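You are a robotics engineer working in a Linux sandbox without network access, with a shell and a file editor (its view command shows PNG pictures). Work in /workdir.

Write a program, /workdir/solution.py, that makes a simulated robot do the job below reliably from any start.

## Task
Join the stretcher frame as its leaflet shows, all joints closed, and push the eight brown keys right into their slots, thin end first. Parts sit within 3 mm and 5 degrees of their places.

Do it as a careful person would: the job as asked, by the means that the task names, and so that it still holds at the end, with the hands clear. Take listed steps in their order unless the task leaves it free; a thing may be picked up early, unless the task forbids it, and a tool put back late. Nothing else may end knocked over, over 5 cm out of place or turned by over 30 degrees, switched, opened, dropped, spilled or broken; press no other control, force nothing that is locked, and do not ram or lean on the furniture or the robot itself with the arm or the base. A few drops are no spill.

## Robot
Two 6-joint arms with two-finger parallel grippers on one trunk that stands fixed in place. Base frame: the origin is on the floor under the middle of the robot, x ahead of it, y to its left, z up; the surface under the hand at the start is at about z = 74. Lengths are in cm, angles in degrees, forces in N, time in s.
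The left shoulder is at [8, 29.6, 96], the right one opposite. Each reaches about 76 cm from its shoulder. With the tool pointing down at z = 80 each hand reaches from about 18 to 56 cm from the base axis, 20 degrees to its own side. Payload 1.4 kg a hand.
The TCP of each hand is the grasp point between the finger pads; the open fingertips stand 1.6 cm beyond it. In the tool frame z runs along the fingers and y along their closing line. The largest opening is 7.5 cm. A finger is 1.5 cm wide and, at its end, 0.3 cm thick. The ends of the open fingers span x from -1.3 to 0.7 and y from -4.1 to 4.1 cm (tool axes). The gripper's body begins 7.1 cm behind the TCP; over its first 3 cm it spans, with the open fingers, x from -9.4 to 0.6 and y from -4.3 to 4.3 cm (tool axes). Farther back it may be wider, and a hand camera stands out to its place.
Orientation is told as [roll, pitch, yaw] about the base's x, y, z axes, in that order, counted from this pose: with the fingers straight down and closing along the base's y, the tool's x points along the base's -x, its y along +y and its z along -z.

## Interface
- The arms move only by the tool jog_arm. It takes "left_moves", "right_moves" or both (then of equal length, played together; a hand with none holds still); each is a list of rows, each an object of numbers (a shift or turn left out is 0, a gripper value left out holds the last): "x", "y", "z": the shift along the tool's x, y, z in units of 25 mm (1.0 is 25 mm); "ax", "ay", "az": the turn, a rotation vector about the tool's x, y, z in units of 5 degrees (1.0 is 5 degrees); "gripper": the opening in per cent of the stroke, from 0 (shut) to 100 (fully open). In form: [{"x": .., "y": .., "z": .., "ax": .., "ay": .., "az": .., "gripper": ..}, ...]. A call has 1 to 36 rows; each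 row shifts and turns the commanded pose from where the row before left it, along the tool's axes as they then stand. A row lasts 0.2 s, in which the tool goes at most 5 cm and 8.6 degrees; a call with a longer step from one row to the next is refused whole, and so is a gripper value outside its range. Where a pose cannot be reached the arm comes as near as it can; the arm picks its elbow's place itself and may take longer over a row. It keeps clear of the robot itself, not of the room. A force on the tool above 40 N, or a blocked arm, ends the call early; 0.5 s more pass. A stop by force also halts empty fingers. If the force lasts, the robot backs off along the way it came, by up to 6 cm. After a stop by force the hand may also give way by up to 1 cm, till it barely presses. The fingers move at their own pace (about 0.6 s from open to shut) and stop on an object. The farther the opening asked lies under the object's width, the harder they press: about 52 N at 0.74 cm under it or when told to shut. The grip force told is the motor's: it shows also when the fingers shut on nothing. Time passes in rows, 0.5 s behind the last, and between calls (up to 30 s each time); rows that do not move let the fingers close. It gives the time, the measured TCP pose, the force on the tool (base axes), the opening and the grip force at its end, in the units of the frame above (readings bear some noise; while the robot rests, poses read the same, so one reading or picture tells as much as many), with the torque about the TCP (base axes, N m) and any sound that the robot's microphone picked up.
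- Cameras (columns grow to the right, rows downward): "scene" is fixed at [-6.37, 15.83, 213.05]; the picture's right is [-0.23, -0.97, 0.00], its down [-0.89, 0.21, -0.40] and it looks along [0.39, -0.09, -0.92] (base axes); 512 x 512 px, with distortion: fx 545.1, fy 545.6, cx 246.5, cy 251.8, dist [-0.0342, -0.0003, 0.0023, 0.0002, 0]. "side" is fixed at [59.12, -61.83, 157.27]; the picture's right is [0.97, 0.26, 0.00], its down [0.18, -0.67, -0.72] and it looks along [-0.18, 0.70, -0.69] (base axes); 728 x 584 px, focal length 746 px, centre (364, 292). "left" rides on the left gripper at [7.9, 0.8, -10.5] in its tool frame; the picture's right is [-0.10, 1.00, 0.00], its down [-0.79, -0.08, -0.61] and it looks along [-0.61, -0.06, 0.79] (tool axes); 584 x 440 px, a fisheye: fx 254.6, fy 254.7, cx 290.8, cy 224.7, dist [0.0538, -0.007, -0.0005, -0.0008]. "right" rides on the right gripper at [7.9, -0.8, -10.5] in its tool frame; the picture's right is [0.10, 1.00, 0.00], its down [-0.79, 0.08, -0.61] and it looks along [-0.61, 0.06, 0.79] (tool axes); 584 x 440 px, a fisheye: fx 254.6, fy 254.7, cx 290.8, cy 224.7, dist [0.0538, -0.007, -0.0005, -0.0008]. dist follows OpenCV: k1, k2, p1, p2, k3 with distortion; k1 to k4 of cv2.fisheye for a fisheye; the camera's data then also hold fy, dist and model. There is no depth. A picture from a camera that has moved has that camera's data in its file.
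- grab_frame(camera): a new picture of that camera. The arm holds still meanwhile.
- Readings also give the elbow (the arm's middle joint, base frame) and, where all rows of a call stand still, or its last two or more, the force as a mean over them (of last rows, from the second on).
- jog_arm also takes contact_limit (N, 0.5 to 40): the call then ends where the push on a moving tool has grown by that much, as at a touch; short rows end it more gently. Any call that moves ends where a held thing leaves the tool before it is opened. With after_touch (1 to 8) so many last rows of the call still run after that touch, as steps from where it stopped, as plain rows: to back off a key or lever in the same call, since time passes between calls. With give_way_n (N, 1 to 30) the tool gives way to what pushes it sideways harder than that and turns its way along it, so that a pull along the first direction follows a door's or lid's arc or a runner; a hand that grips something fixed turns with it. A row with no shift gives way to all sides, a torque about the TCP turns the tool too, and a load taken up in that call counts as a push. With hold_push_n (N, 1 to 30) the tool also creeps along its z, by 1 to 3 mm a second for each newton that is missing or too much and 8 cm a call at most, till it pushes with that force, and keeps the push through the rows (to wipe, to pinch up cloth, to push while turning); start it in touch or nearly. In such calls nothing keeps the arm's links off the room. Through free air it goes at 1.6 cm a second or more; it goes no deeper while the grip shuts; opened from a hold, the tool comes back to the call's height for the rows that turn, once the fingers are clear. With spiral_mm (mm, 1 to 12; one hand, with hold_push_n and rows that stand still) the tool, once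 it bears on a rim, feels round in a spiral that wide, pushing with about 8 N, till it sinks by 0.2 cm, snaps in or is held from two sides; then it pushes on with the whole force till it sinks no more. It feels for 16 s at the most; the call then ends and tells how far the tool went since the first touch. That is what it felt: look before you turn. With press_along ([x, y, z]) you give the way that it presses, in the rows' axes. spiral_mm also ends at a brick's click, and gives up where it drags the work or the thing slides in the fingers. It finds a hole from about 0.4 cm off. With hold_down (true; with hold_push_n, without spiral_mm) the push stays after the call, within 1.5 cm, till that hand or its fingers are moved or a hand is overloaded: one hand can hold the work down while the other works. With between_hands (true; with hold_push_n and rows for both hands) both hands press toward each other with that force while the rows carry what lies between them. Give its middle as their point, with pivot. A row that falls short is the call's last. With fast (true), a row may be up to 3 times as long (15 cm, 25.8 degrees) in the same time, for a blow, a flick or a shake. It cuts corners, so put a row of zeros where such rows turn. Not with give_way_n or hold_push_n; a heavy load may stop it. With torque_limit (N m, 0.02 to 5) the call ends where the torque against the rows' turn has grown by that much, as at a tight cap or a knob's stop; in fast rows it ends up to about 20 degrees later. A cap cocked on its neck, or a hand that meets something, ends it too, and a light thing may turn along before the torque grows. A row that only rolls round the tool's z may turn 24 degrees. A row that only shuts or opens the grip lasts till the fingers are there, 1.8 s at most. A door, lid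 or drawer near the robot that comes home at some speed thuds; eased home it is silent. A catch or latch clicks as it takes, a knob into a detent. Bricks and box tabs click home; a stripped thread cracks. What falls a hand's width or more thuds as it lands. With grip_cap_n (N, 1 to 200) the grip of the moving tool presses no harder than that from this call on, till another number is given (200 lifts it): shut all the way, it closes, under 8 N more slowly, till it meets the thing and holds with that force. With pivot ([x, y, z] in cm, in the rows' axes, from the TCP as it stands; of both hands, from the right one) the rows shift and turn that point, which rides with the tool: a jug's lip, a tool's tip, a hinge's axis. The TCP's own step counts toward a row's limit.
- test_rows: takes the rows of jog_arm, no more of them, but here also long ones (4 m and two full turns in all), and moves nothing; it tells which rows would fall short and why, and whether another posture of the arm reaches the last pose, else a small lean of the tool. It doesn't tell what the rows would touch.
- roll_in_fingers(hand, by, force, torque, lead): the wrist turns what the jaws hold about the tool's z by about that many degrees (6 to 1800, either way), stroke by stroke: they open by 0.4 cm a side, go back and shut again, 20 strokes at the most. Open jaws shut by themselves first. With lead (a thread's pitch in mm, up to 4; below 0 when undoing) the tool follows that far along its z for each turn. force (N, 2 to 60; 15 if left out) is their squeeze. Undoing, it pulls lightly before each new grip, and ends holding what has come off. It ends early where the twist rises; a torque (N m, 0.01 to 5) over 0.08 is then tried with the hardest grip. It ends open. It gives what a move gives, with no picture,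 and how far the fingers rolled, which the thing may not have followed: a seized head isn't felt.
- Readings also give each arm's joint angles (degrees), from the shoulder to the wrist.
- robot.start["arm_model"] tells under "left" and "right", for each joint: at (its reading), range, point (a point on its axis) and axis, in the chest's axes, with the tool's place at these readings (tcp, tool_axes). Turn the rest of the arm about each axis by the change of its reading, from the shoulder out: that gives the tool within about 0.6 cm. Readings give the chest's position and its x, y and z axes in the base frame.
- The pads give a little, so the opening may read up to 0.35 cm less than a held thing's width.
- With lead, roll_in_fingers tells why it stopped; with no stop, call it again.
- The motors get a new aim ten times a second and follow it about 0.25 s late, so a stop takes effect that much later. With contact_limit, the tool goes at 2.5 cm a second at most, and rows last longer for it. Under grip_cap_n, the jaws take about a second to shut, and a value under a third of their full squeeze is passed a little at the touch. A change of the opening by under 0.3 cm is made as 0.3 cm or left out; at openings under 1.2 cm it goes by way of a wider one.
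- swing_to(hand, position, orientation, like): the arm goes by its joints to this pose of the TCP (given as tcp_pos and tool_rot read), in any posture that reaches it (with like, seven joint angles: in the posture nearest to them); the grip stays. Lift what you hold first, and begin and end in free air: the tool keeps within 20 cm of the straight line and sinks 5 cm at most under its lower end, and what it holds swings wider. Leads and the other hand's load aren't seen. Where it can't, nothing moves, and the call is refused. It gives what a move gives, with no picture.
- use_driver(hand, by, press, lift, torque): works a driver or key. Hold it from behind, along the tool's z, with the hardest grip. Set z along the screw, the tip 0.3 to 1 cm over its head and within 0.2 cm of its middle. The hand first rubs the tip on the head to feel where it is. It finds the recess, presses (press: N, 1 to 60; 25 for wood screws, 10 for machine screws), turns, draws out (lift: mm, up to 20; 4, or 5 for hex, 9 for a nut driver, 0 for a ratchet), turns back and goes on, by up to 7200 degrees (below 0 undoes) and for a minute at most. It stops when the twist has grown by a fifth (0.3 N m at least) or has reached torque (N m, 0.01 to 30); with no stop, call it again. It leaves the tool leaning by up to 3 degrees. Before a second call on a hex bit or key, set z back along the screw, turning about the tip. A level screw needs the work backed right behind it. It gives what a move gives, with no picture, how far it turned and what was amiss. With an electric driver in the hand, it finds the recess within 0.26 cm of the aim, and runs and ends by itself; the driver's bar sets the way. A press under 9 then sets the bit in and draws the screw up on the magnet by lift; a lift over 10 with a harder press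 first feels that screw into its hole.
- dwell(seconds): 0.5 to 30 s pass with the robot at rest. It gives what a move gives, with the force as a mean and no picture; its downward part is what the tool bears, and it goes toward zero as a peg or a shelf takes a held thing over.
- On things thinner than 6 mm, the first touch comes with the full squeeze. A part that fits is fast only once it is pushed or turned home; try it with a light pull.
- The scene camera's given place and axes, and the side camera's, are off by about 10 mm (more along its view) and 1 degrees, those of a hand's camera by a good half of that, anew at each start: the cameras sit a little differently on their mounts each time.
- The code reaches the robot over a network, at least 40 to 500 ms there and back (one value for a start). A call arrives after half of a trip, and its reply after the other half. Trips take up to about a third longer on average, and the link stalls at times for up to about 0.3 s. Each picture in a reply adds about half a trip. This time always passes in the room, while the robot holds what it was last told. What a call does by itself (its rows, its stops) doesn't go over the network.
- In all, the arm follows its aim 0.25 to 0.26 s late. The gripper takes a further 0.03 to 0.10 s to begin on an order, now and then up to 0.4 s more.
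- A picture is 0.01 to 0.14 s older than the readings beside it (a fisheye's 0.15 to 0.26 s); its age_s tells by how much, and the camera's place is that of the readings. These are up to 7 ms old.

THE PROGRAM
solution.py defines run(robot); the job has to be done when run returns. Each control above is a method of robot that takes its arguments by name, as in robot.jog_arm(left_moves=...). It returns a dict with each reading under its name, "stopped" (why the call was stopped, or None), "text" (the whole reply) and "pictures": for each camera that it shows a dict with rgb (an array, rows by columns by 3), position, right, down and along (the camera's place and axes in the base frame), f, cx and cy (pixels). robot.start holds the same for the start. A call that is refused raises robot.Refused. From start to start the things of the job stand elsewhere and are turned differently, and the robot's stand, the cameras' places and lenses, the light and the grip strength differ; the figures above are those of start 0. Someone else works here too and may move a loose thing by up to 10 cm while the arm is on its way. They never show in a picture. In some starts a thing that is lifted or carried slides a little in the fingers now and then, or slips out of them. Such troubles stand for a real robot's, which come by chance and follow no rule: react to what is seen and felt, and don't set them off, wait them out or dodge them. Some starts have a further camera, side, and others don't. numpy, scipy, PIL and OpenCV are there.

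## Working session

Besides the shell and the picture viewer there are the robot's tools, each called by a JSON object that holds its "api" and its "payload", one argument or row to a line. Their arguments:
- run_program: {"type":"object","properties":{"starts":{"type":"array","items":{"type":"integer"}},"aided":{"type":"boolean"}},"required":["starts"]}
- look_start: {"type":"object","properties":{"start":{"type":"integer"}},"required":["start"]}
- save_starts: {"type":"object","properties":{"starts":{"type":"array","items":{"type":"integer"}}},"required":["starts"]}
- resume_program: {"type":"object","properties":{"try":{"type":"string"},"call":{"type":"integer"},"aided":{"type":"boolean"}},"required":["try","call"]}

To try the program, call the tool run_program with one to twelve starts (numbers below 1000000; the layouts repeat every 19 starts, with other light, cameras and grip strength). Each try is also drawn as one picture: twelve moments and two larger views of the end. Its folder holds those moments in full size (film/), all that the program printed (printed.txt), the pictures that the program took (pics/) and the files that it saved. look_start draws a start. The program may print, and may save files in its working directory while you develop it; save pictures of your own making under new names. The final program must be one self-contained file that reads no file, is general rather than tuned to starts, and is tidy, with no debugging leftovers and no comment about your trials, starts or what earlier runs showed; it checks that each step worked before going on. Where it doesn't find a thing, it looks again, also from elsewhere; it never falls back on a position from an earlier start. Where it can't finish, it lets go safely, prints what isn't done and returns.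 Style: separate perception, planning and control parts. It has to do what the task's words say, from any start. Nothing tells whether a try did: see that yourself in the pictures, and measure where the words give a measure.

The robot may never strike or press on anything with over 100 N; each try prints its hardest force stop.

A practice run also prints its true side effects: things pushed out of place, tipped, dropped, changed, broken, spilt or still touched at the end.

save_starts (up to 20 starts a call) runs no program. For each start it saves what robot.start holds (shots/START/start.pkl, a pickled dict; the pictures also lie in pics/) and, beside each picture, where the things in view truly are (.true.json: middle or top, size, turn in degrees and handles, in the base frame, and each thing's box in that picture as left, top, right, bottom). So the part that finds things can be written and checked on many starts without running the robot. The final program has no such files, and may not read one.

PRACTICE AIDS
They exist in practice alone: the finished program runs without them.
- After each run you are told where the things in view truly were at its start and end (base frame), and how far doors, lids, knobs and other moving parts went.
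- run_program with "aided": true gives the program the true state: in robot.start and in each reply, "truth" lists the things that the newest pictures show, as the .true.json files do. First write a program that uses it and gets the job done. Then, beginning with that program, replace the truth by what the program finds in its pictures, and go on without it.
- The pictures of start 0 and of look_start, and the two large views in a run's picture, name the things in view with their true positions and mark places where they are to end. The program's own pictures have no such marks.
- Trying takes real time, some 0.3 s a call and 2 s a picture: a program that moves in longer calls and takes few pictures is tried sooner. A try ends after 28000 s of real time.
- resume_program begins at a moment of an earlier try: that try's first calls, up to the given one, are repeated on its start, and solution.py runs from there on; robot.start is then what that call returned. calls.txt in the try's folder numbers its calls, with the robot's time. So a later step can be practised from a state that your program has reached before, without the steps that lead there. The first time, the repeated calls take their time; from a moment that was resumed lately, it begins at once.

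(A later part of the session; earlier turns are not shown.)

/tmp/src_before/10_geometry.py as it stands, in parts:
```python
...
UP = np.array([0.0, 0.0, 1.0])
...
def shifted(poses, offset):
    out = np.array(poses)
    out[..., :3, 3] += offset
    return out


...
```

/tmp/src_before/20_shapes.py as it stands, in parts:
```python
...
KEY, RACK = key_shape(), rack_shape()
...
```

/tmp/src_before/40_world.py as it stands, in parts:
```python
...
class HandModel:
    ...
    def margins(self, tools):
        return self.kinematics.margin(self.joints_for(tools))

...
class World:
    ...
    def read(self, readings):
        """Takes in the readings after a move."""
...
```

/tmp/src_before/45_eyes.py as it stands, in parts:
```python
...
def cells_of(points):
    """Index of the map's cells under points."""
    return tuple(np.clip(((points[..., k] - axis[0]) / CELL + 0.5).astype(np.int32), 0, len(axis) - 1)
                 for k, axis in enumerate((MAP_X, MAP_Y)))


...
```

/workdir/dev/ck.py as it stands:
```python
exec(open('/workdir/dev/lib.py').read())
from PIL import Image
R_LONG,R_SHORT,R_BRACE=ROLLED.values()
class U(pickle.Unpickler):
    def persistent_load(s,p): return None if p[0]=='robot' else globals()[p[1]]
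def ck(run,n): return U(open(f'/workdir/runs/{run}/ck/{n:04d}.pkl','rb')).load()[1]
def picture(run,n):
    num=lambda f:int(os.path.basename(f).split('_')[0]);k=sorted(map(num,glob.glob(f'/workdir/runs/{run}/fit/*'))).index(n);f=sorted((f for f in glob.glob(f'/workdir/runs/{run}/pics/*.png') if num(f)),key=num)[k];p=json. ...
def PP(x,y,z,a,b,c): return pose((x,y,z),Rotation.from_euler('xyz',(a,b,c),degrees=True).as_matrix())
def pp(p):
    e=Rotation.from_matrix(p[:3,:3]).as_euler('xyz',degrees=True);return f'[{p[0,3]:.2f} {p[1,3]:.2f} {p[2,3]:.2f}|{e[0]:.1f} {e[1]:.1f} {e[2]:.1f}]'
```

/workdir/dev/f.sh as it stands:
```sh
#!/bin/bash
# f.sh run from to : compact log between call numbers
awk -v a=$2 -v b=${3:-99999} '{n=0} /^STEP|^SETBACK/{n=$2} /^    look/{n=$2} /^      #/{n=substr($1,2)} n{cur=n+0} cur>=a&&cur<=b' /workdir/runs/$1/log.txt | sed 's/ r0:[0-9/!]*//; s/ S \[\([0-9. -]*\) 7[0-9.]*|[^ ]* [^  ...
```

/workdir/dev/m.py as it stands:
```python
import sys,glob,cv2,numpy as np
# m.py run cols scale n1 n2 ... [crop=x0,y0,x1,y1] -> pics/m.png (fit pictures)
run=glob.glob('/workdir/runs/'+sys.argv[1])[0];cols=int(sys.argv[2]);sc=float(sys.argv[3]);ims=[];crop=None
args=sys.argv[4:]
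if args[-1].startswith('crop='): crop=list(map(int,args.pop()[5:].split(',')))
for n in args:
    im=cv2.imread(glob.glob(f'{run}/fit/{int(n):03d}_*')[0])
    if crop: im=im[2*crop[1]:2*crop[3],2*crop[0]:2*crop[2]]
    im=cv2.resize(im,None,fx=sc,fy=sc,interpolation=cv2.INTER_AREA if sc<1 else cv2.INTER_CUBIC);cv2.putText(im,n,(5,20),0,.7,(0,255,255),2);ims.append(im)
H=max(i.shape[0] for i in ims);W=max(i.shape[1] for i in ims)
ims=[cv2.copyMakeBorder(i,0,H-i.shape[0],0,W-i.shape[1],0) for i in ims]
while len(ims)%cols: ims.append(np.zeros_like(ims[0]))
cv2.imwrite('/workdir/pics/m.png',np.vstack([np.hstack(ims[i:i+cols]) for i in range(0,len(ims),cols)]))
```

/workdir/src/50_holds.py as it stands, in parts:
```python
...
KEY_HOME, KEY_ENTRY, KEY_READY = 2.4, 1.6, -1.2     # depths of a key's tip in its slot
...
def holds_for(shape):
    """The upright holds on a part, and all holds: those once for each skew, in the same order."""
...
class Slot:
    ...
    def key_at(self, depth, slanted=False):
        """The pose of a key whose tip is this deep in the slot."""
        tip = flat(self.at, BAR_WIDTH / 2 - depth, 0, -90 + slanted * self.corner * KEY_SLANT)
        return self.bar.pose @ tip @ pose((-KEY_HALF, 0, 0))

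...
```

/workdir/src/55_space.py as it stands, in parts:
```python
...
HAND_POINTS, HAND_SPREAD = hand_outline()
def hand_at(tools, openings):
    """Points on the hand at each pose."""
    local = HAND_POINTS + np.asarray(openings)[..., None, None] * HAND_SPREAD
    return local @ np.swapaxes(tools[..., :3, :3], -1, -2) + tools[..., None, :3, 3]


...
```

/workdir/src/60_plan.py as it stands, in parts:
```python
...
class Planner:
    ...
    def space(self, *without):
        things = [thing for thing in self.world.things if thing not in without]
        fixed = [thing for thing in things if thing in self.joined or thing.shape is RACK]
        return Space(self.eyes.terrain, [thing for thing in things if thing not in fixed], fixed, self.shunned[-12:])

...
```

View /workdir/pics/m.png

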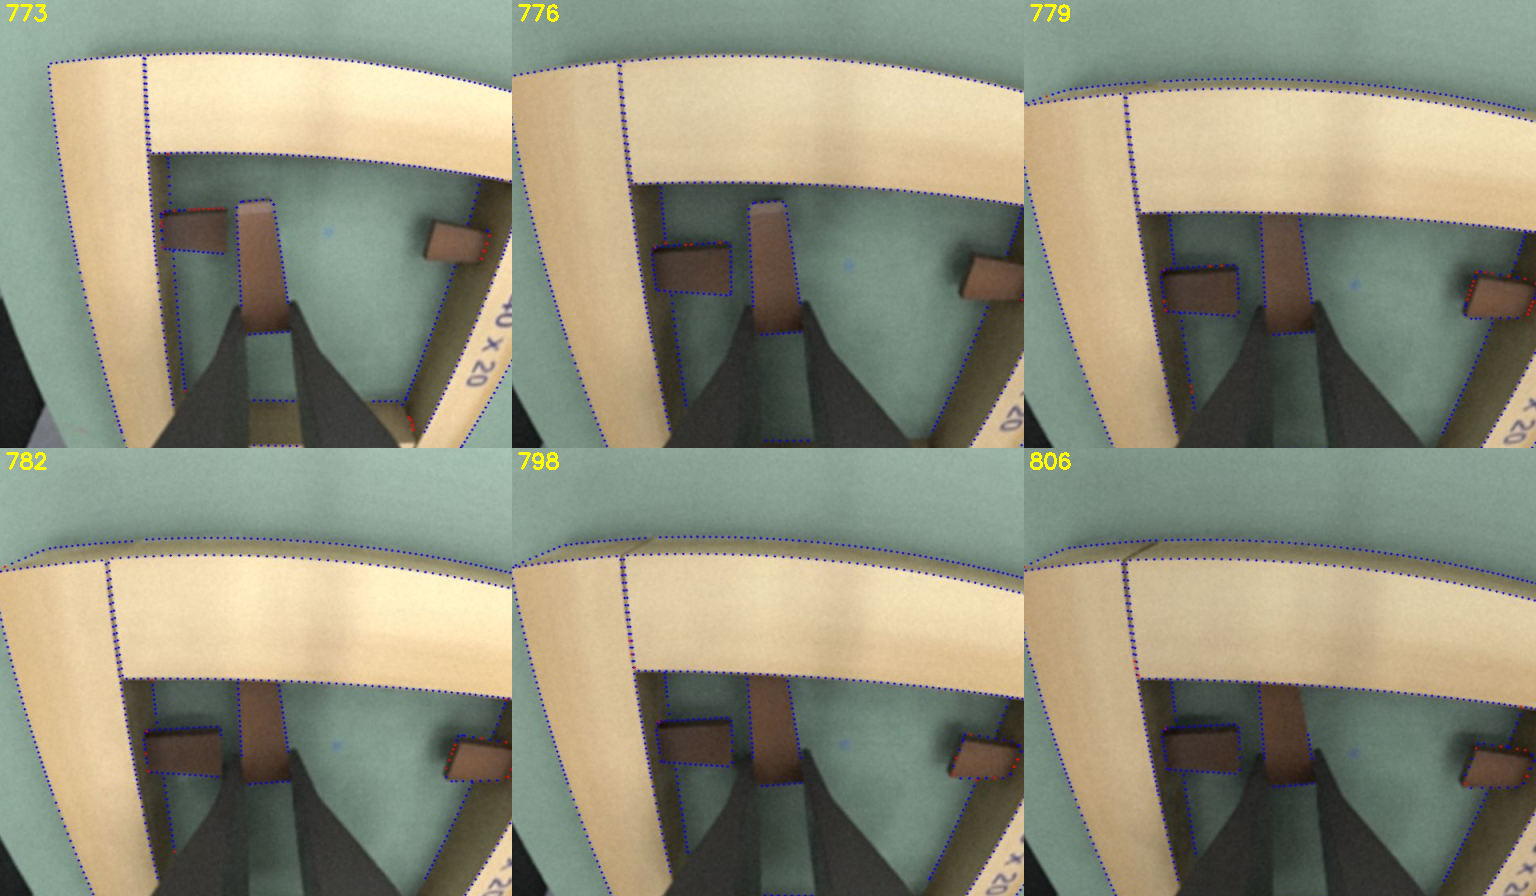

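```bash
cd /workdir; sed -n '/def attach/,/def tie/p' src/40_world.py; sed -n '/def tie/,/^class\|def read/p' src/40_world.py | head -90
```

```text
    def attach(self, thing, hand=None, bar=None):
        """From now on the thing moves with the hand, or with the bar."""
        rows = self.dependence(thing)
        thing.holder, thing.host = hand, bar
        self.restate(thing, both(thing.base[:3, :3].T) @ (rows - self.through_base(thing)))
        thing.grip = inverse(thing.base) @ thing.pose

    def seat(self, thing, spread):
        """The pads have closed on a thing: they centre it between them and turn it parallel to them."""
        grip = thing.grip
        middle = apply(grip, apply(inverse(grip), (0, 0, 1)) * (1, 0, 0))
        turn = np.degrees(np.cross(grip[:3, 1], (0, np.sign(grip[1, 1]), 0)))
        thing.grip = pose(middle * (1, 0, 1), rot(turn)) @ pose(-middle) @ grip
        self.carry()
        self.loosen([thing], spread + np.abs(np.r_[middle * (0, 0.3, 0), 0.3 * turn]), thing.holder.tool)

    def detach(self, thing):
        self.restate(thing, self.dependence(thing))
        thing.holder = thing.host = thing.grip = None

    def lose(self, thing):
        thing.tumbled |= thing.holder is not None and thing.shape is not KEY
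        self.detach(thing)
        thing.lost = True

    def tie(self, key, bar, where, spread):
    def tie(self, key, bar, where, spread):
        """A key is known to have this pose by its place in a bar."""
        self.put(key, where, np.zeros(6))
        key.host, key.grip = bar, inverse(bar.pose) @ where
        self.loosen([key], spread, where)

    def loosen(self, things, spread, frame=None):
        """The things may have moved together by this spread, told in a frame (else about their middle)."""
        if frame is None:
            frame = pose(np.mean([t.pose[:3, 3] for t in things], 0))
        effect = np.zeros((len(self.covariance), 6))
        for thing in things:
            axes = np.eye(3) if thing.grip is None else thing.base[:3, :3].T
            effect[thing.state] = both(axes) @ lever(thing.pose[:3, 3] - frame[:3, 3]) @ both(frame[:3, :3])
        self.covariance += effect @ spread_of(*spread) @ effect.T

    def put(self, thing, where, spread):
        """Forgets what was known of a loose thing's pose and takes this one."""
        self.covariance[thing.state] = self.covariance[:, thing.state] = 0
        self.covariance[thing.state, thing.state] = spread_of(*spread)
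        thing.holder = thing.host = thing.grip = None
        thing.pose, thing.lost = where, False
        self.carry()

    def correct(self, step):
        for hand in self.hands.values():
            hand.values += step[hand.state]
        self.scene_pose = nudged(self.scene_pose, step[self.scene_state])
        for thing in self.things:
            if thing.grip is None:
                thing.pose = nudged(thing.pose, step[thing.state])
            else:
                thing.grip = nudged(thing.grip, step[thing.state])
        self.carry()

    def measure(self, rows, surprise, spread):
        """Takes in a direct measurement: rows times the state's error is surprise."""
        gain = self.covariance @ rows.T @ np.linalg.inv(rows @ self.covariance @ rows.T + spread_of(*spread))
        self.covariance = self.covariance - gain @ rows @ self.covariance
        self.correct(gain @ surprise)

    def rest(self, things, height):
        """These things lie level at this height."""
        for thing in things:
            surprise = difference(level(thing.pose, height), thing.pose)[2:5]
            self.measure(self.dependence(thing)[2:5], surprise, (0.005, 0.05, 0.05))

    def calibrate_mount(self, name, picture):
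        """Finds how the hand's camera sits on the tool from the outline of the fingers."""
        hand, view = self.hands[name], View(picture)
        fingers = Body(gripper_shape(round(hand.opening, 1)), inverse(view.pose) @ hand.reading, rides=True)
        fit(view, [fingers], [fingers], spread_of(0.5, 0.5, 0.7, 0.3, 0.3, 0.3), (25, 15, 8, 4, 2, 2))
        hand.mount, hand.lens = inverse(fingers.pose), view

    def view_of(self, camera, picture):
        """The picture as a view, with the bodies that hide things from it."""
        view = View(picture)
        view.hand, view.colours = self.hands.get(camera), Colours(view)
        view.covers = [body for name, hand in self.hands.items() if name != camera for body in hand.bulk()]
        if view.hand:
            fingers = gripper_shape(round(view.hand.opening, 1), 0.05)
            view.covers.append(Body(fingers, inverse(view.hand.mount), rides=True, traced=False))
        self.update(view)
        return view

    def update(self, view):
        """Gives a view its camera's pose, how the state moves that, and the bodies, all as now believed."""
        self.carry()
        if view.hand:
            view.pose = view.hand.tool @ view.hand.mount
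            view.rows = self.through_hand(view.hand, view.pose[:3, 3])
        else:
            view.pose, view.rows = self.scene_pose, np.eye(len(self.covariance))[self.scene_state]
        view.bodies = self.things + view.covers

    def first_guess(self, view):
        """The camera's pose, searched for widely if it is only roughly known against the things."""
        loose = [thing for thing in self.things if not (thing.host or thing).holder]
        pivot = view.hand.tool[:3, 3] if view.hand else view.pose[:3, 3]
        sways = []
        for thing in loose:
            rows = (lever(pivot - view.pose[:3, 3]) @ view.rows
                    - lever(pivot - thing.pose[:3, 3]) @ self.dependence(thing))
            sways.append(np.sqrt(np.diag(rows @ self.covariance @ rows.T)))
        sway = np.min(sways, 0) if sways else np.zeros(6)
        if not view.hand or sway.max() < 0.5:
            return view.pose
        return inverse(align(view, view.bodies, loose, 1.3 * sway, pivot)) @ view.pose

    def observe(self, view, things, wary=True):
```

```bash
cd /workdir && W=260 dev/f.sh 032_start10 172 196 | cut -c1-250; cat > /tmp/a.py <<'E'
exec(open('/workdir/dev/ck.py').read())
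import os
print(sorted(os.listdir('/workdir/runs/032_start10/ck'))[:22])
J=ck('032_start18',816);P=J.planner;F=J.frame
sp=P.space(*J.world.keys)
s=F.slots[-1];up=holds_for(KEY)[0];h=J.world.hands['left']
for d,k in((KEY_ENTRY,0),(KEY_ENTRY,1),(KEY_READY,0)):
    t=s.key_at(d,True)@up.tools[k];pts=hand_at(t,3.2);c=cells_of(pts);bad=pts[:,2]<sp.hard[c]
    print(d,k,HAND_POINTS[bad],pts[bad],sp.hard[c][bad],h.margins(t),h.margins(shifted(t,3*UP)))
E
python3 /tmp/a.py
```

```text
#172 l n=1 [67.59,45.36,77.48] r=[13.2,-36.8,-20.8] F=[-3.8,-1.7,0.0] w=4.19
#173 l n=2 [67.58,45.34,77.46] r=[13.1,-36.8,-20.5] F=[3.9,1.2,0.7] w=2.54
#174 l n=3 [67.16,45.38,77.84] r=[12.5,-36.2,-20.1] F=[-0.2,-0.9,-0.8] w=2.54
look 175 left 0.3s s4:166/175! b5:67/110 
held b5 [72.60 42.65 76.16|-7.9 -0.6 165.6] grip [-4.27 -0.12 4.13|-179.0 35.0 1.7] T[72.6,43.8,76.1] 76.0
#176 l n=22 [33.89,22.47,83.71] r=[-0.2,-37.6,0.9] F=[1.0,0.6,-1.0] w=2.54
look 177 left 0.8s S1:207/207 L2:365/371 s3:147/148 s4:148/151 b5:63/102
held b5 [39.34 21.83 82.39|-0.4 1.2 179.3] grip [-4.33 -0.14 3.95|-178.9 33.7 1.8] T[39.6,23.0,82.2] 90.0 misfit [ 0.05  2.73 -0.21] off 0.02 S[50.48 21.67 89.5]
lay left [39.29 21.72 75.70|0.0 0.0 179.5]
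#178 l n=1 [33.77,22.43,83.81] r=[-0.2,-36.6,1.3] F=[1.5,-1.0,-2.1] w=2.54
#179 l n=1 [33.85,22.29,83.84] r=[-0.5,-36.6,1.4] F=[-0.9,-0.2,-0.7] w=2.54
#180 l n=12 [33.99,22.26,77.24] r=[-0.7,-36.6,1.7] F=[-0.4,0.5,1.7] w=2.54
#181 l n=1 [34.02,22.16,77.17] r=[-0.9,-37.0,1.6] F=[-1.5,0.5,1.6] w=2.54
#182 l n=2 [34.0,22.26,77.13] r=[-0.9,-37.0,1.7] F=[-0.5,0.0,0.5] w=3.83
#183 l n=7 [32.04,22.0,80.37] r=[-0.7,-37.6,1.4] F=[1.4,-0.4,-1.0] w=3.83 g=0.0 EVENT ["left hand out of reach,approached as far as the arm can: row 6 (row 6: the arm would meet the robot's body; short by 0.5 cm and 0.0 degrees)"]
SETBACK 183 left hand out of reach,approached as far as the arm can ['<genexpr>','join','g','bring','g','lay','set_down','withdraw','move','play','send']
#184 l n=2 [32.04,22.0,80.36] r=[-0.7,-37.6,1.4] F=[0.7,-0.1,-0.4] w=3.83 g=0.1 EVENT ["left hand out of reach,approached as far as the arm can: row 1 (row 1: the arm would meet the robot's body; short by 0.5 cm and 0.0 degrees)"]
#185 l n=7 [32.02,22.04,80.44] r=[-0.7,-37.6,1.4] F=[1.9,-0.3,-0.6] w=3.83 g=0.1 EVENT ["left hand out of reach,approached as far as the arm can: row 1 (row 1: the arm would meet the robot's body; short by 0.3 cm and 0.0 degrees)"]
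SETBACK 185 left hand out of reach,approached as far as the arm can ['recover','move','play','send']
#186 l n=2 [31.99,22.06,80.42] r=[-0.7,-37.5,1.4] F=[-0.6,0.3,-0.6] w=3.83 g=0.1 EVENT ["left hand out of reach,approached as far as the arm can: row 1 (row 1: the arm would meet the robot's body; short by 0.4 cm and 0.0 degrees)"]
#187 l n=7 [31.99,22.06,80.42] r=[-0.7,-37.5,1.4] F=[-0.1,-0.1,-1.1] w=3.83 g=0.0 EVENT ["left hand out of reach,approached as far as the arm can: row 1 (row 1: the arm would meet the robot's body; short by 0.3 cm and 0.0 degrees)"]
SETBACK 187 left hand out of reach,approached as far as the arm can ['recover','move','play','send']
#188 l n=2 [31.99,22.06,80.42] r=[-0.7,-37.5,1.4] F=[-0.6,-0.3,0.7] w=3.83 g=0.0 EVENT ["left hand out of reach,approached as far as the arm can: row 1 (row 1: the arm would meet the robot's body; short by 0.4 cm and 0.0 degrees)"]
#189 l n=7 [32.0,22.06,80.42] r=[-0.7,-37.5,1.5] F=[0.0,0.0,-0.1] w=3.83 g=0.1 EVENT ["left hand out of reach,approached as far as the arm can: row 1 (row 1: the arm would meet the robot's body; short by 0.3 cm and 0.0 degrees)"]
SETBACK 189 left hand out of reach,approached as far as the arm can ['recover','move','play','send']
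#190 l n=2 [32.0,22.06,80.42] r=[-0.7,-37.5,1.5] F=[1.1,0.8,0.0] w=3.83 g=0.0 EVENT ["left hand out of reach,approached as far as the arm can: row 1 (row 1: the arm would meet the robot's body; short by 0.4 cm and 0.0 degrees)"]
#191 l n=7 [32.0,22.06,80.42] r=[-0.7,-37.5,1.5] F=[0.1,0.2,0.0] w=3.83 g=0.0 EVENT ["left hand out of reach,approached as far as the arm can: row 2 (row 2: the arm would meet the robot's body; short by 0.7 cm and 0.0 degrees)"]
SETBACK 191 left hand out of reach,approached as far as the arm can ['recover','move','play','send']
#192 l n=2 [32.0,22.06,80.42] r=[-0.7,-37.5,1.5] F=[-0.2,0.0,0.0] w=3.83 g=0.0 EVENT ["left hand out of reach,approached as far as the arm can: row 1 (row 1: the arm would meet the robot's body; short by 0.4 cm and 0.0 degrees)"]
#193 l n=7 [31.93,22.14,85.17] r=[-0.7,-37.5,1.5] F=[0.8,0.5,-1.7] w=3.83
STEP 193 t=344.1 s3[-0.13 -0.    0.58] s4[-0.02  0.05  0.24] b5[-0.16  2.64  0.05] L2[0.28 5.63 0.38] keys 
slide b5[39.45 21.62 75.70|0.0 0.0 179.5] left hold(at-1.6 flip1 p12 sk0) c0.9
take b5[39.45 21.62 75.70|0.0 0.0 179.5] left hold(at-1.6 flip1 p12 sk0)
#194 l n=13 [42.2,22.49,80.92] r=[0.0,9.1,-0.4] F=[-2.4,0.2,0.7] w=4.23
look 195 left 0.5s S1:215/215 L2:280/307 s3:164/165 s4:160/164 b5:159/161 
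#196 l n=4 [42.04,22.54,79.41] r=[0.1,10.1,-0.6] F=[-1.2,-0.2,0.2] w=4.23
['0000.pkl', '0003.pkl', '0005.pkl', '0007.pkl', '0009.pkl', '0012.pkl', '0014.pkl', '0016.pkl', '0018.pkl', '0020.pkl', '0022.pkl', '0039.pkl', '0055.pkl', '0073.pkl', '0092.pkl', '0120.pkl', '0136.pkl', '0164.pkl', '0193.pkl', '0226.pkl', '0231.pkl', '0277.pkl']
1.6 0 [[-2.28  0.62 -0.5 ]] [[51.3  14.45 77.62]] [77.66] 5.183878247659493 3.714802534755492
1.6 1 [[-2.28  0.62 -0.5 ]] [[51.34 14.69 77.39]] [77.66] 6.3399127217898155 5.091787429144944
-1.2 0 [] [] [] 2.268940274123949 0.5057967184073107
```

```bash
cd /workdir && cat src/35_search.py; sed -n '/def observe/,$p' src/40_world.py
```

```text
# ======================================================================================
# Perception: finding parts anywhere in a picture, and telling them apart
# ======================================================================================


def silhouette(view, bodies):
    """The pixels that these bodies cover."""
    mask = np.zeros(view.usable.shape, np.uint8)
    for body in bodies:
        place = view.local(body)
        for corners in body.shape.corners:
            steps = np.linspace(0, 1, 9)[:, None, None]
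            points = apply(place, corners[:4] + steps * (corners[4:] - corners[:4]))
            for piece in zip(points, points[1:]):
                piece = np.vstack(piece)
                piece = piece[piece[:, 2] > 0.5]
                if len(piece) > 2:
                    cv2.fillConvexPoly(mask, cv2.convexHull(np.rint(view.pixels(piece)).astype(np.int32)), 1)
    return mask


def overhead(view, image, xs, ys, z):
    """An image as it lies on a level grid; rows follow x and columns y."""
    points = np.stack(np.broadcast_arrays(xs[:, None], ys[None], z), -1)
    return sample(image.astype(np.float32), view.project(points))


def disc(radius):
    size = 2 * int(round(radius)) + 1
    return cv2.getStructuringElement(cv2.MORPH_ELLIPSE, (size, size))


@functools.cache
def stencil(shape, yaw, step):
    """Weights that are positive on a shape's footprint and negative on a ring around it."""
    corners = apply(flat(0, 0, 0, yaw), shape.corners)[..., 1::-1] / step
    half = int(np.abs(corners).max()) + 5
    inside = np.zeros((2 * half + 1,) * 2, np.uint8)
    for block in corners:
        cv2.fillConvexPoly(inside, cv2.convexHull(np.rint(16 * (block + half)).astype(np.int32)), 1, shift=4)
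    ring, core = cv2.dilate(inside, disc(3)) - inside, cv2.erode(inside, disc(1))
    return (core / core.sum() - ring / ring.sum()).astype(np.float32)


def search(view, shape, height, others, centre, radius):
    """Yields rough level poses of a shape at this height whose footprint has the right colour, the best first.

    Only the square of this radius about the centre is searched; others are the bodies that are accounted for.
    """
    length, width = 2 * shape.half[:2]
    step = 0.16 if shape is KEY else 0.33
    xs, ys = (np.arange(c - radius - length / 2, c + radius + length / 2, step) for c in centre[:2])
    if shape is KEY:
        image, others = view.colours.key, [body for body in others if body.shape.material[0] != WOOD]
    else:
        image = cv2.morphologyEx(view.colours.wood, cv2.MORPH_CLOSE, disc(4 if view.fisheye else 1))
    hidden = np.maximum(silhouette(view, others), ~view.usable)
    levels = height + 0.8 * shape.corners[0, :2, 2]
    column = np.min([overhead(view, np.maximum(image, hidden), xs, ys, z) for z in levels], 0)
    unknown = np.min([overhead(view, hidden, xs, ys, z) for z in levels], 0)
    evidence = column * (2 - unknown) - 1
    yaws = np.arange(0, 180, 2 if shape.kind is LONG else 6)
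    scores = np.array([cv2.filter2D(evidence, -1, stencil(shape, yaw, step)) for yaw in yaws])
    best, cells = scores.max(0), np.stack(np.broadcast_arrays(xs[:, None], ys, height), -1)
    while best.max() > 1.1:
        i, j = np.unravel_index(best.argmax(), best.shape)
        found = flat(*cells[i, j], yaws[scores[:, i, j].argmax()])
        near = np.abs(apply(inverse(found), cells))
        best[(near[..., 0] < 0.7 * length) & (near[..., 1] < 0.9 * width)] = 0
        yield found


def snapped(view, shape, where, others, spread=(0.6, 0.6, 0.002, 0.02, 0.02, 4.0)):
    """A body of this shape, moved from a rough pose onto the picture's edges; merit tells how well it fits."""
    body, axes = Body(shape, where), both(where[:3, :3])
    scenery = [Body(other.shape, other.pose, other.rides, traced=False) for other in others]
    _, outline = fit(view, [body] + scenery, [body], axes @ spread_of(*spread) @ axes.T,
                     (12, 8, 5, 3, 2) if view.fisheye else (4, 3, 2, 2))
    body.merit = float(np.mean(outline.good / (1 + (outline.error / 0.4) ** 2))) if body.shown else 0.0
    return body


def best_fit(view, shapes, where, others):
    """Like snapped, for the best of several shapes; a bar is taken to lie on its side only if that is plain."""
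    bodies = [snapped(view, shape, level(where, rest_height(shape)) if shape.kind in ROLLED else where, others)
              for shape in shapes]
    return max(bodies, key=lambda body: body.merit - 0.08 * (body.shape is not body.shape.kind))


def surface(view, body, points):
    """Where points on a body's surface lie in the picture, and whether each is in plain sight."""
    local = apply(view.local(body), points.reshape(-1, 3))
    distance, _, _ = cast(view, view.bodies, unit(local))
    pixels = view.pixels(local)
    seen = view.inside(pixels) & (np.abs(distance - np.linalg.norm(local, axis=1)) < 0.15)
    return pixels.reshape(points.shape[:-1] + (2,)), seen.reshape(points.shape[:-1])


def absent(view, body):
    """Whether the place where a body's top should show has plainly not its colour."""
    pixels, seen = surface(view, body, lattice(np.linspace(-0.9, 0.9, 16), (-0.2, 0.2), [1]) * body.shape.core)
    colour = sample(view.colours.key if body.shape is KEY else view.colours.wood, pixels)
    return seen.sum() >= 8 and colour[seen].mean() < 0.6


def hole_cue(view, body):
    """Evidence that a bar's holes are in the face that its pose names (above 0) or in the opposite one.

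    A face that looks blank counts for little, since a hole seen from above shows its lit floor.
    """
    evidence = 0.0
    patch = lattice((0.0, -1.9, 1.9), [0], np.linspace(-0.4, 0.4, 5)).reshape(3, 5, 3)
    for side in (1, -1):
        for centre in body.shape.holes[np.abs(body.shape.holes[:, 0]) < CORNER_AT - 1]:
            pixels, seen = surface(view, body, centre * (1, side, 1) + patch)
            if seen.all() and norm(pixels[0, -1] - pixels[0, 0]) > 3:
                bright = np.log(sample(view.rgb, pixels)[..., :2].mean(2) + 5)
                evidence += side * np.clip(((bright[1:].min(0) - bright[0]).max() - 0.12) / 0.2, -0.1, 1)
    return evidence


def holes_on_top(view, bar):
    """Whether a bar that lies on its side has its holes up."""
    return hole_cue(view, Body(bar.shape.kind, bar.pose @ pose(matrix=rot((90, 0, 0))))) > 0.4


def stamp_cue(view, body):
    """How much darker and bluer than elsewhere the most inked stretch of a long bar's top is."""
    across = np.linspace(-1.2, 1.2, 13)
    points = lattice(np.arange(-18, 18.1, 0.2), across, [BAR_HEIGHT / 2]).reshape(-1, len(across), 3)
    pixels, seen = surface(view, body, points)
    seen = seen.all(1) & (np.linalg.norm(pixels[:, -1] - pixels[:, 0], axis=1) > 5)
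    if seen.sum() < 60:
        return 0.0
    logs = np.log(sample(view.rgb, pixels[seen]) + 5)
    contrast = logs[:, 3:-3] - logs[:, [0, 1, -2, -1]].mean(1, keepdims=True)
    contrast -= np.median(contrast, 0)
    ink = np.minimum(-contrast[..., 0], contrast[..., 2] - contrast[..., 0]).mean(1)
    return np.convolve(ink, np.ones(25) / 25, "valid").max()


    def observe(self, view, things, wary=True):
        """Takes in what a view shows of these things. Gives those that should show but don't fit."""
        self.update(view)
        believed = {thing: thing.pose for thing in [view] + self.things}
        guess = view.pose = self.first_guess(view)
        for thing in self.things:
            thing.traced = thing in things
        counts = np.bincount(Outline(view, view.bodies).body, minlength=len(view.bodies)) if things else ()
        seen = [thing for thing, count in zip(self.things, counts) if count >= 6]
        misfits, eased = [], []
        while seen:
            for thing in self.things:
                thing.traced = thing in seen
            view.pose, free = guess, [view] + seen
            rows = np.vstack([view.rows] + [self.dependence(thing) for thing in seen])
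            noise = np.array((0.012, 0.012, 0.008, 0.08, 0.08, 0.08)) * (1 if view.hand else 4)
            prior = rows @ self.covariance @ rows.T + spread_of(*[0.01] * 3, *[0.03] * 3, *np.tile(noise, len(seen)))
            after, view.outline = fit(view, view.bodies, free, prior, (12, 8, 5, 3, 2) if view.hand else (5, 3, 2, 2),
                                      [believed[thing] for thing in free])
            step = np.concatenate([difference(thing.pose, believed[thing]) for thing in free])
            for thing in seen:
                thing.pose = believed[thing]
            poor = [thing for thing in seen if thing.share < self.least_share(view, thing, wary)]
            moved = self.most_moved(seen, prior, step)
            if poor:
                misfits += poor
                seen = [thing for thing in seen if thing not in poor]
            elif moved and moved not in eased:
                eased.append(moved)
                self.unsettle(moved)
            else:
                gain = self.covariance @ rows.T @ np.linalg.inv(prior)
                self.covariance = self.covariance - gain @ (prior - after) @ gain.T
                self.covariance = (self.covariance + self.covariance.T) / 2
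                self.correct(gain @ step)
                break
        view.seen += seen
        self.update(view)
        return misfits

    def unsettle(self, thing):
        """A thing may have moved in the ways that are open to it."""
        if thing.holder:
            self.loosen([thing], (0.4, 0.04, 0.4, 0.4, 3, 3 if thing.shape is KEY else 0.4), thing.holder.tool)
        elif thing.host:
            self.loosen([thing], (0.4, 0.1, 0.02, 0.3, 1, 3), thing.pose)
        else:
            self.loosen([thing], (0.5, 0.5, 0, 0, 0, 4))

    @staticmethod
    def least_share(view, thing, wary):
        """How much of a thing's outline must be found for the fit to count; a bar that has slid still fits in part."""
        if not view.hand:
            return 0.35
        return 0.75 if wary and thing.holder and thing.shape is not KEY else 0.55

    @staticmethod
    def most_moved(things, prior, step):
        """The thing, if any, whose own motion explains a surprise far beyond what the prior allows."""
        weights = np.linalg.inv(prior)
        pull, gains = weights @ step, []
        for k, thing in enumerate(things, 1):
            own = 6 * k + (np.arange(6) if thing.holder else np.array([0, 1, 5]))
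            gains.append(pull[own] @ np.linalg.solve(weights[np.ix_(own, own)], pull[own]))
        return things[int(np.argmax(gains))] if max(gains) > 40 else None
```

```bash
cd /workdir && ls runs/032_start3/fit | awk -F_ '$1>=1044 && $1<=1068 || $1>=1128 && $1<=1142' | tr '\n' ' '; ls runs/031_start13/fit | awk -F_ '$1>=1430 && $1<=1470' | tr '\n' ' '; W=200 dev/f.sh 032_start3 1036 1050 | cut -c1-200
```

```text
1044_left.jpg 1049_left.jpg 1051_left.jpg 1053_scene.jpg 1055_left.jpg 1057_left.jpg 1060_right.jpg 1062_scene.jpg 1064_left.jpg 1067_right.jpg 1130_left.jpg 1132_left.jpg 1135_left.jpg 1137_left.jpg 1139_scene.jpg 1141_left.jpg 1435_right.jpg 1437_right.jpg 1439_scene.jpg 1441_right.jpg 1444_left.jpg 1447_right.jpg 1449_scene.jpg 1451_right.jpg 1453_right.jpg 1456_left.jpg 1458_scene.jpg 1460_left.jpg 1462_left.jpg 1464_left.jpg 1466_scene.jpg 1468_right.jpg look 1036 left 0.6s S1:179/190 L2:155/161 s3:146/162 b4:6/6 k9:48/58 
held k9 [39.20 33.54 77.57|0.2 -4.0 81.2] grip [2.67 0.17 0.73|-179.8 2.8 4.3] T[41.1,32.8,77.1] -12.0 tip [-0.46 -0.26  2.04] open 0.65
enter left slot(s3,-3.2)
#1037 l n=4 [41.38,29.29,78.54] r=[3.6,-2.1,-95.3] F=[0.9,-1.0,-0.5] w=1.68
#1038 l n=5 [41.37,29.2,76.79] r=[3.3,-2.7,-95.0] F=[0.2,0.1,0.5] w=1.68
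#1039 l n=1 [41.31,29.17,76.69] r=[3.3,-2.7,-94.9] F=[0.1,1.2,0.8] w=1.68
#1040 l n=6 [41.23,29.2,76.63] r=[3.3,-2.8,-94.8] F=[-0.5,0.6,0.4] w=1.72
look 1041 left 0.3s S1:160/167 L2:176/179 s3:140/146 b4:6/6 k9:54/61
held k9 [39.05 32.86 75.76|-0.0 0.4 85.0] grip [2.70 0.17 0.71|-179.9 2.4 4.2] T[41.1,32.0,75.3] -11.0 tip [-1.1   0.09  0.04] open 0.64
aim left slot(s3,-3.2)
#1042 l n=11 [41.27,29.99,76.61] r=[3.4,-2.8,-94.2] F=[-0.7,0.8,0.9] w=1.72
#1043 l n=6 [41.19,30.0,76.51] r=[3.3,-2.8,-94.2] F=[-0.2,0.0,0.2] w=1.72
look 1044 left 0.3s S1:163/170 L2:172/172 s3:160/166 b4:5/6 k9:44/53
held k9 [38.96 33.62 75.62|-0.1 0.3 85.8] grip [2.70 0.16 0.71|-179.9 2.6 4.1] T[41.0,32.8,75.1] -10.0 tip [-0.33  0.18 -0.1 ] open 0.64
#1045 l n=2 [41.34,30.0,76.58] r=[3.4,-2.8,-94.1] F=[0.0,-0.7,-1.1] w=1.72
advance left slot(s3,-3.2) [-0.03  1.    0.  ] 0.32 6
#1046 l n=27 [41.4,30.51,76.66] r=[3.3,-3.0,-94.1] F=[0.6,-0.9,0.1] w=0.9 g=0.0 EVENT ['stopped in row 17 (left hand): the held thing left the tool; the commanded pose is now the measured one']
SETBACK 1046 stopped in row 17 (left hand): the held thing left the tool; the commanded pose is now the measured one ['<genexpr>','key_up','g','bring','<lambda>','g','enter','g','advance','wiggle','pl
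#1047 l n=2 [41.39,30.46,76.65] r=[3.3,-3.0,-94.2] F=[0.0,-0.3,-0.7] w=2.57
#1048 l n=6 [41.33,30.62,80.45] r=[3.2,-3.0,-94.0] F=[-0.1,-0.4,-1.3] w=2.57
look 1049 left 1.0s S1:175/183 L2:151/157 s3:146/154 b4:22/22 LOST k9
STEP 1049 t=1829.2 s3[-0.28  0.44  1.91] s5[-0.29  0.12  1.85] b4[-0.26  0.26  1.69] L2[-0.52  0.62  0.18] keys 2.39 2.37 2.32 2.30 2.40 2.47
view [39.16 34.1  74.  ]
#1050 l n=31 [37.37,34.66,87.95] r=[-2.8,-0.9,95.6] F=[-0.1,-1.3,-0.7] w=7.46
```

```bash
cd /workdir && python3 dev/m.py 032_start3 3 0.6 1036 1044 1049 1051 1055 1064 1135 1137 1141 crop=90,40,500,380; cp pics/m.png pics/m2.png;  python3 dev/m.py 031_start13 3 0.45 1435 1437 1441 1447 1451 1453; W=200 dev/f.sh 032_start3 1020 1036 | cut -c1-200
```

```text
look 1020 scene 2.7s S1:130/147 L2:106/156 s3:54/67 b4:57/62 s5:59/59 LOST k8
STEP 1020 t=1776.1 s3[-0.14  0.09  1.4 ] s5[-0.17  0.17  1.31] b4[-0.13  0.13  1.1 ] L2[-0.33  0.46 -0.46] keys 2.41 2.41 2.32 2.30 2.41 2.54
bring k9[38.83 9.56 74.25|-0.0 0.0 -85.7]
take k9[38.83 9.56 74.25|-0.0 0.0 -85.7] left hold(at-2.1 flip1 p0 sk0)
#1021 l n=22 [40.24,9.75,78.51] r=[-3.0,1.3,90.1] F=[-0.4,-0.6,0.7] w=3.16
look 1022 left 0.9s S1:180/190 L2:194/213 b4:27/29 s5:147/172 k6:21/38 k10:22/37 LOST k8
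#1023 l n=4 [40.35,10.15,76.9] r=[-2.5,1.1,90.4] F=[-0.7,-0.3,0.6] w=3.16
#1024 l n=1 [40.28,10.07,76.84] r=[-2.6,1.4,89.6] F=[0.8,0.0,0.3] w=3.16
#1025 l n=1 [40.27,10.03,76.86] r=[-2.6,1.4,89.6] F=[1.2,-1.0,0.5] w=3.16
look 1026 left 0.9s S1:182/184 L2:198/208 b4:17/18 s5:147/167 LOST k8
look 1027 left 0.9s S1:178/185 L2:195/208 b4:16/18 s5:148/167 k6:21/38 LOST k8
#1028 l n=1 [40.3,10.02,76.89] r=[-2.6,1.4,89.6] F=[-0.5,-1.3,-0.2] w=3.16
#1029 l n=3 [40.29,10.02,76.36] r=[-2.5,1.6,89.5] F=[-2.0,1.3,6.7] w=3.14
#1030 l n=1 [40.26,9.96,76.27] r=[-2.4,2.1,89.4] F=[-2.4,2.0,13.6] w=3.14
#1031 l n=1 [40.25,9.93,76.2] r=[-2.5,2.3,89.6] F=[-1.2,2.9,18.5] w=3.14
#1032 l n=6 [40.93,9.78,76.22] r=[-4.2,2.5,89.8] F=[-1.4,3.9,14.6] w=1.69
#1033 l n=4 [40.24,10.06,76.98] r=[-2.8,1.6,89.8] F=[0.4,0.0,-0.8] w=1.69
look 1034 left 1.3s S1:186/195 L2:198/212 b4:14/16 s5:147/167 
held k9 [38.74 10.22 74.98|0.1 1.0 -86.2] grip [1.70 0.00 1.71|-180.0 -1.1 0.0] T[40.6,8.6,75.5] 176.0
#1035 l n=36 [41.2,29.88,78.35] r=[3.2,1.5,-98.3] F=[2.1,-0.4,-0.8] w=1.69
look 1036 left 0.6s S1:179/190 L2:155/161 s3:146/162 b4:6/6 k9:48/58 
held k9 [39.20 33.54 77.57|0.2 -4.0 81.2] grip [2.67 0.17 0.73|-179.8 2.8 4.3] T[41.1,32.8,77.1] -12.0 tip [-0.46 -0.26  2.04] open 0.65
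enter left slot(s3,-3.2)
```

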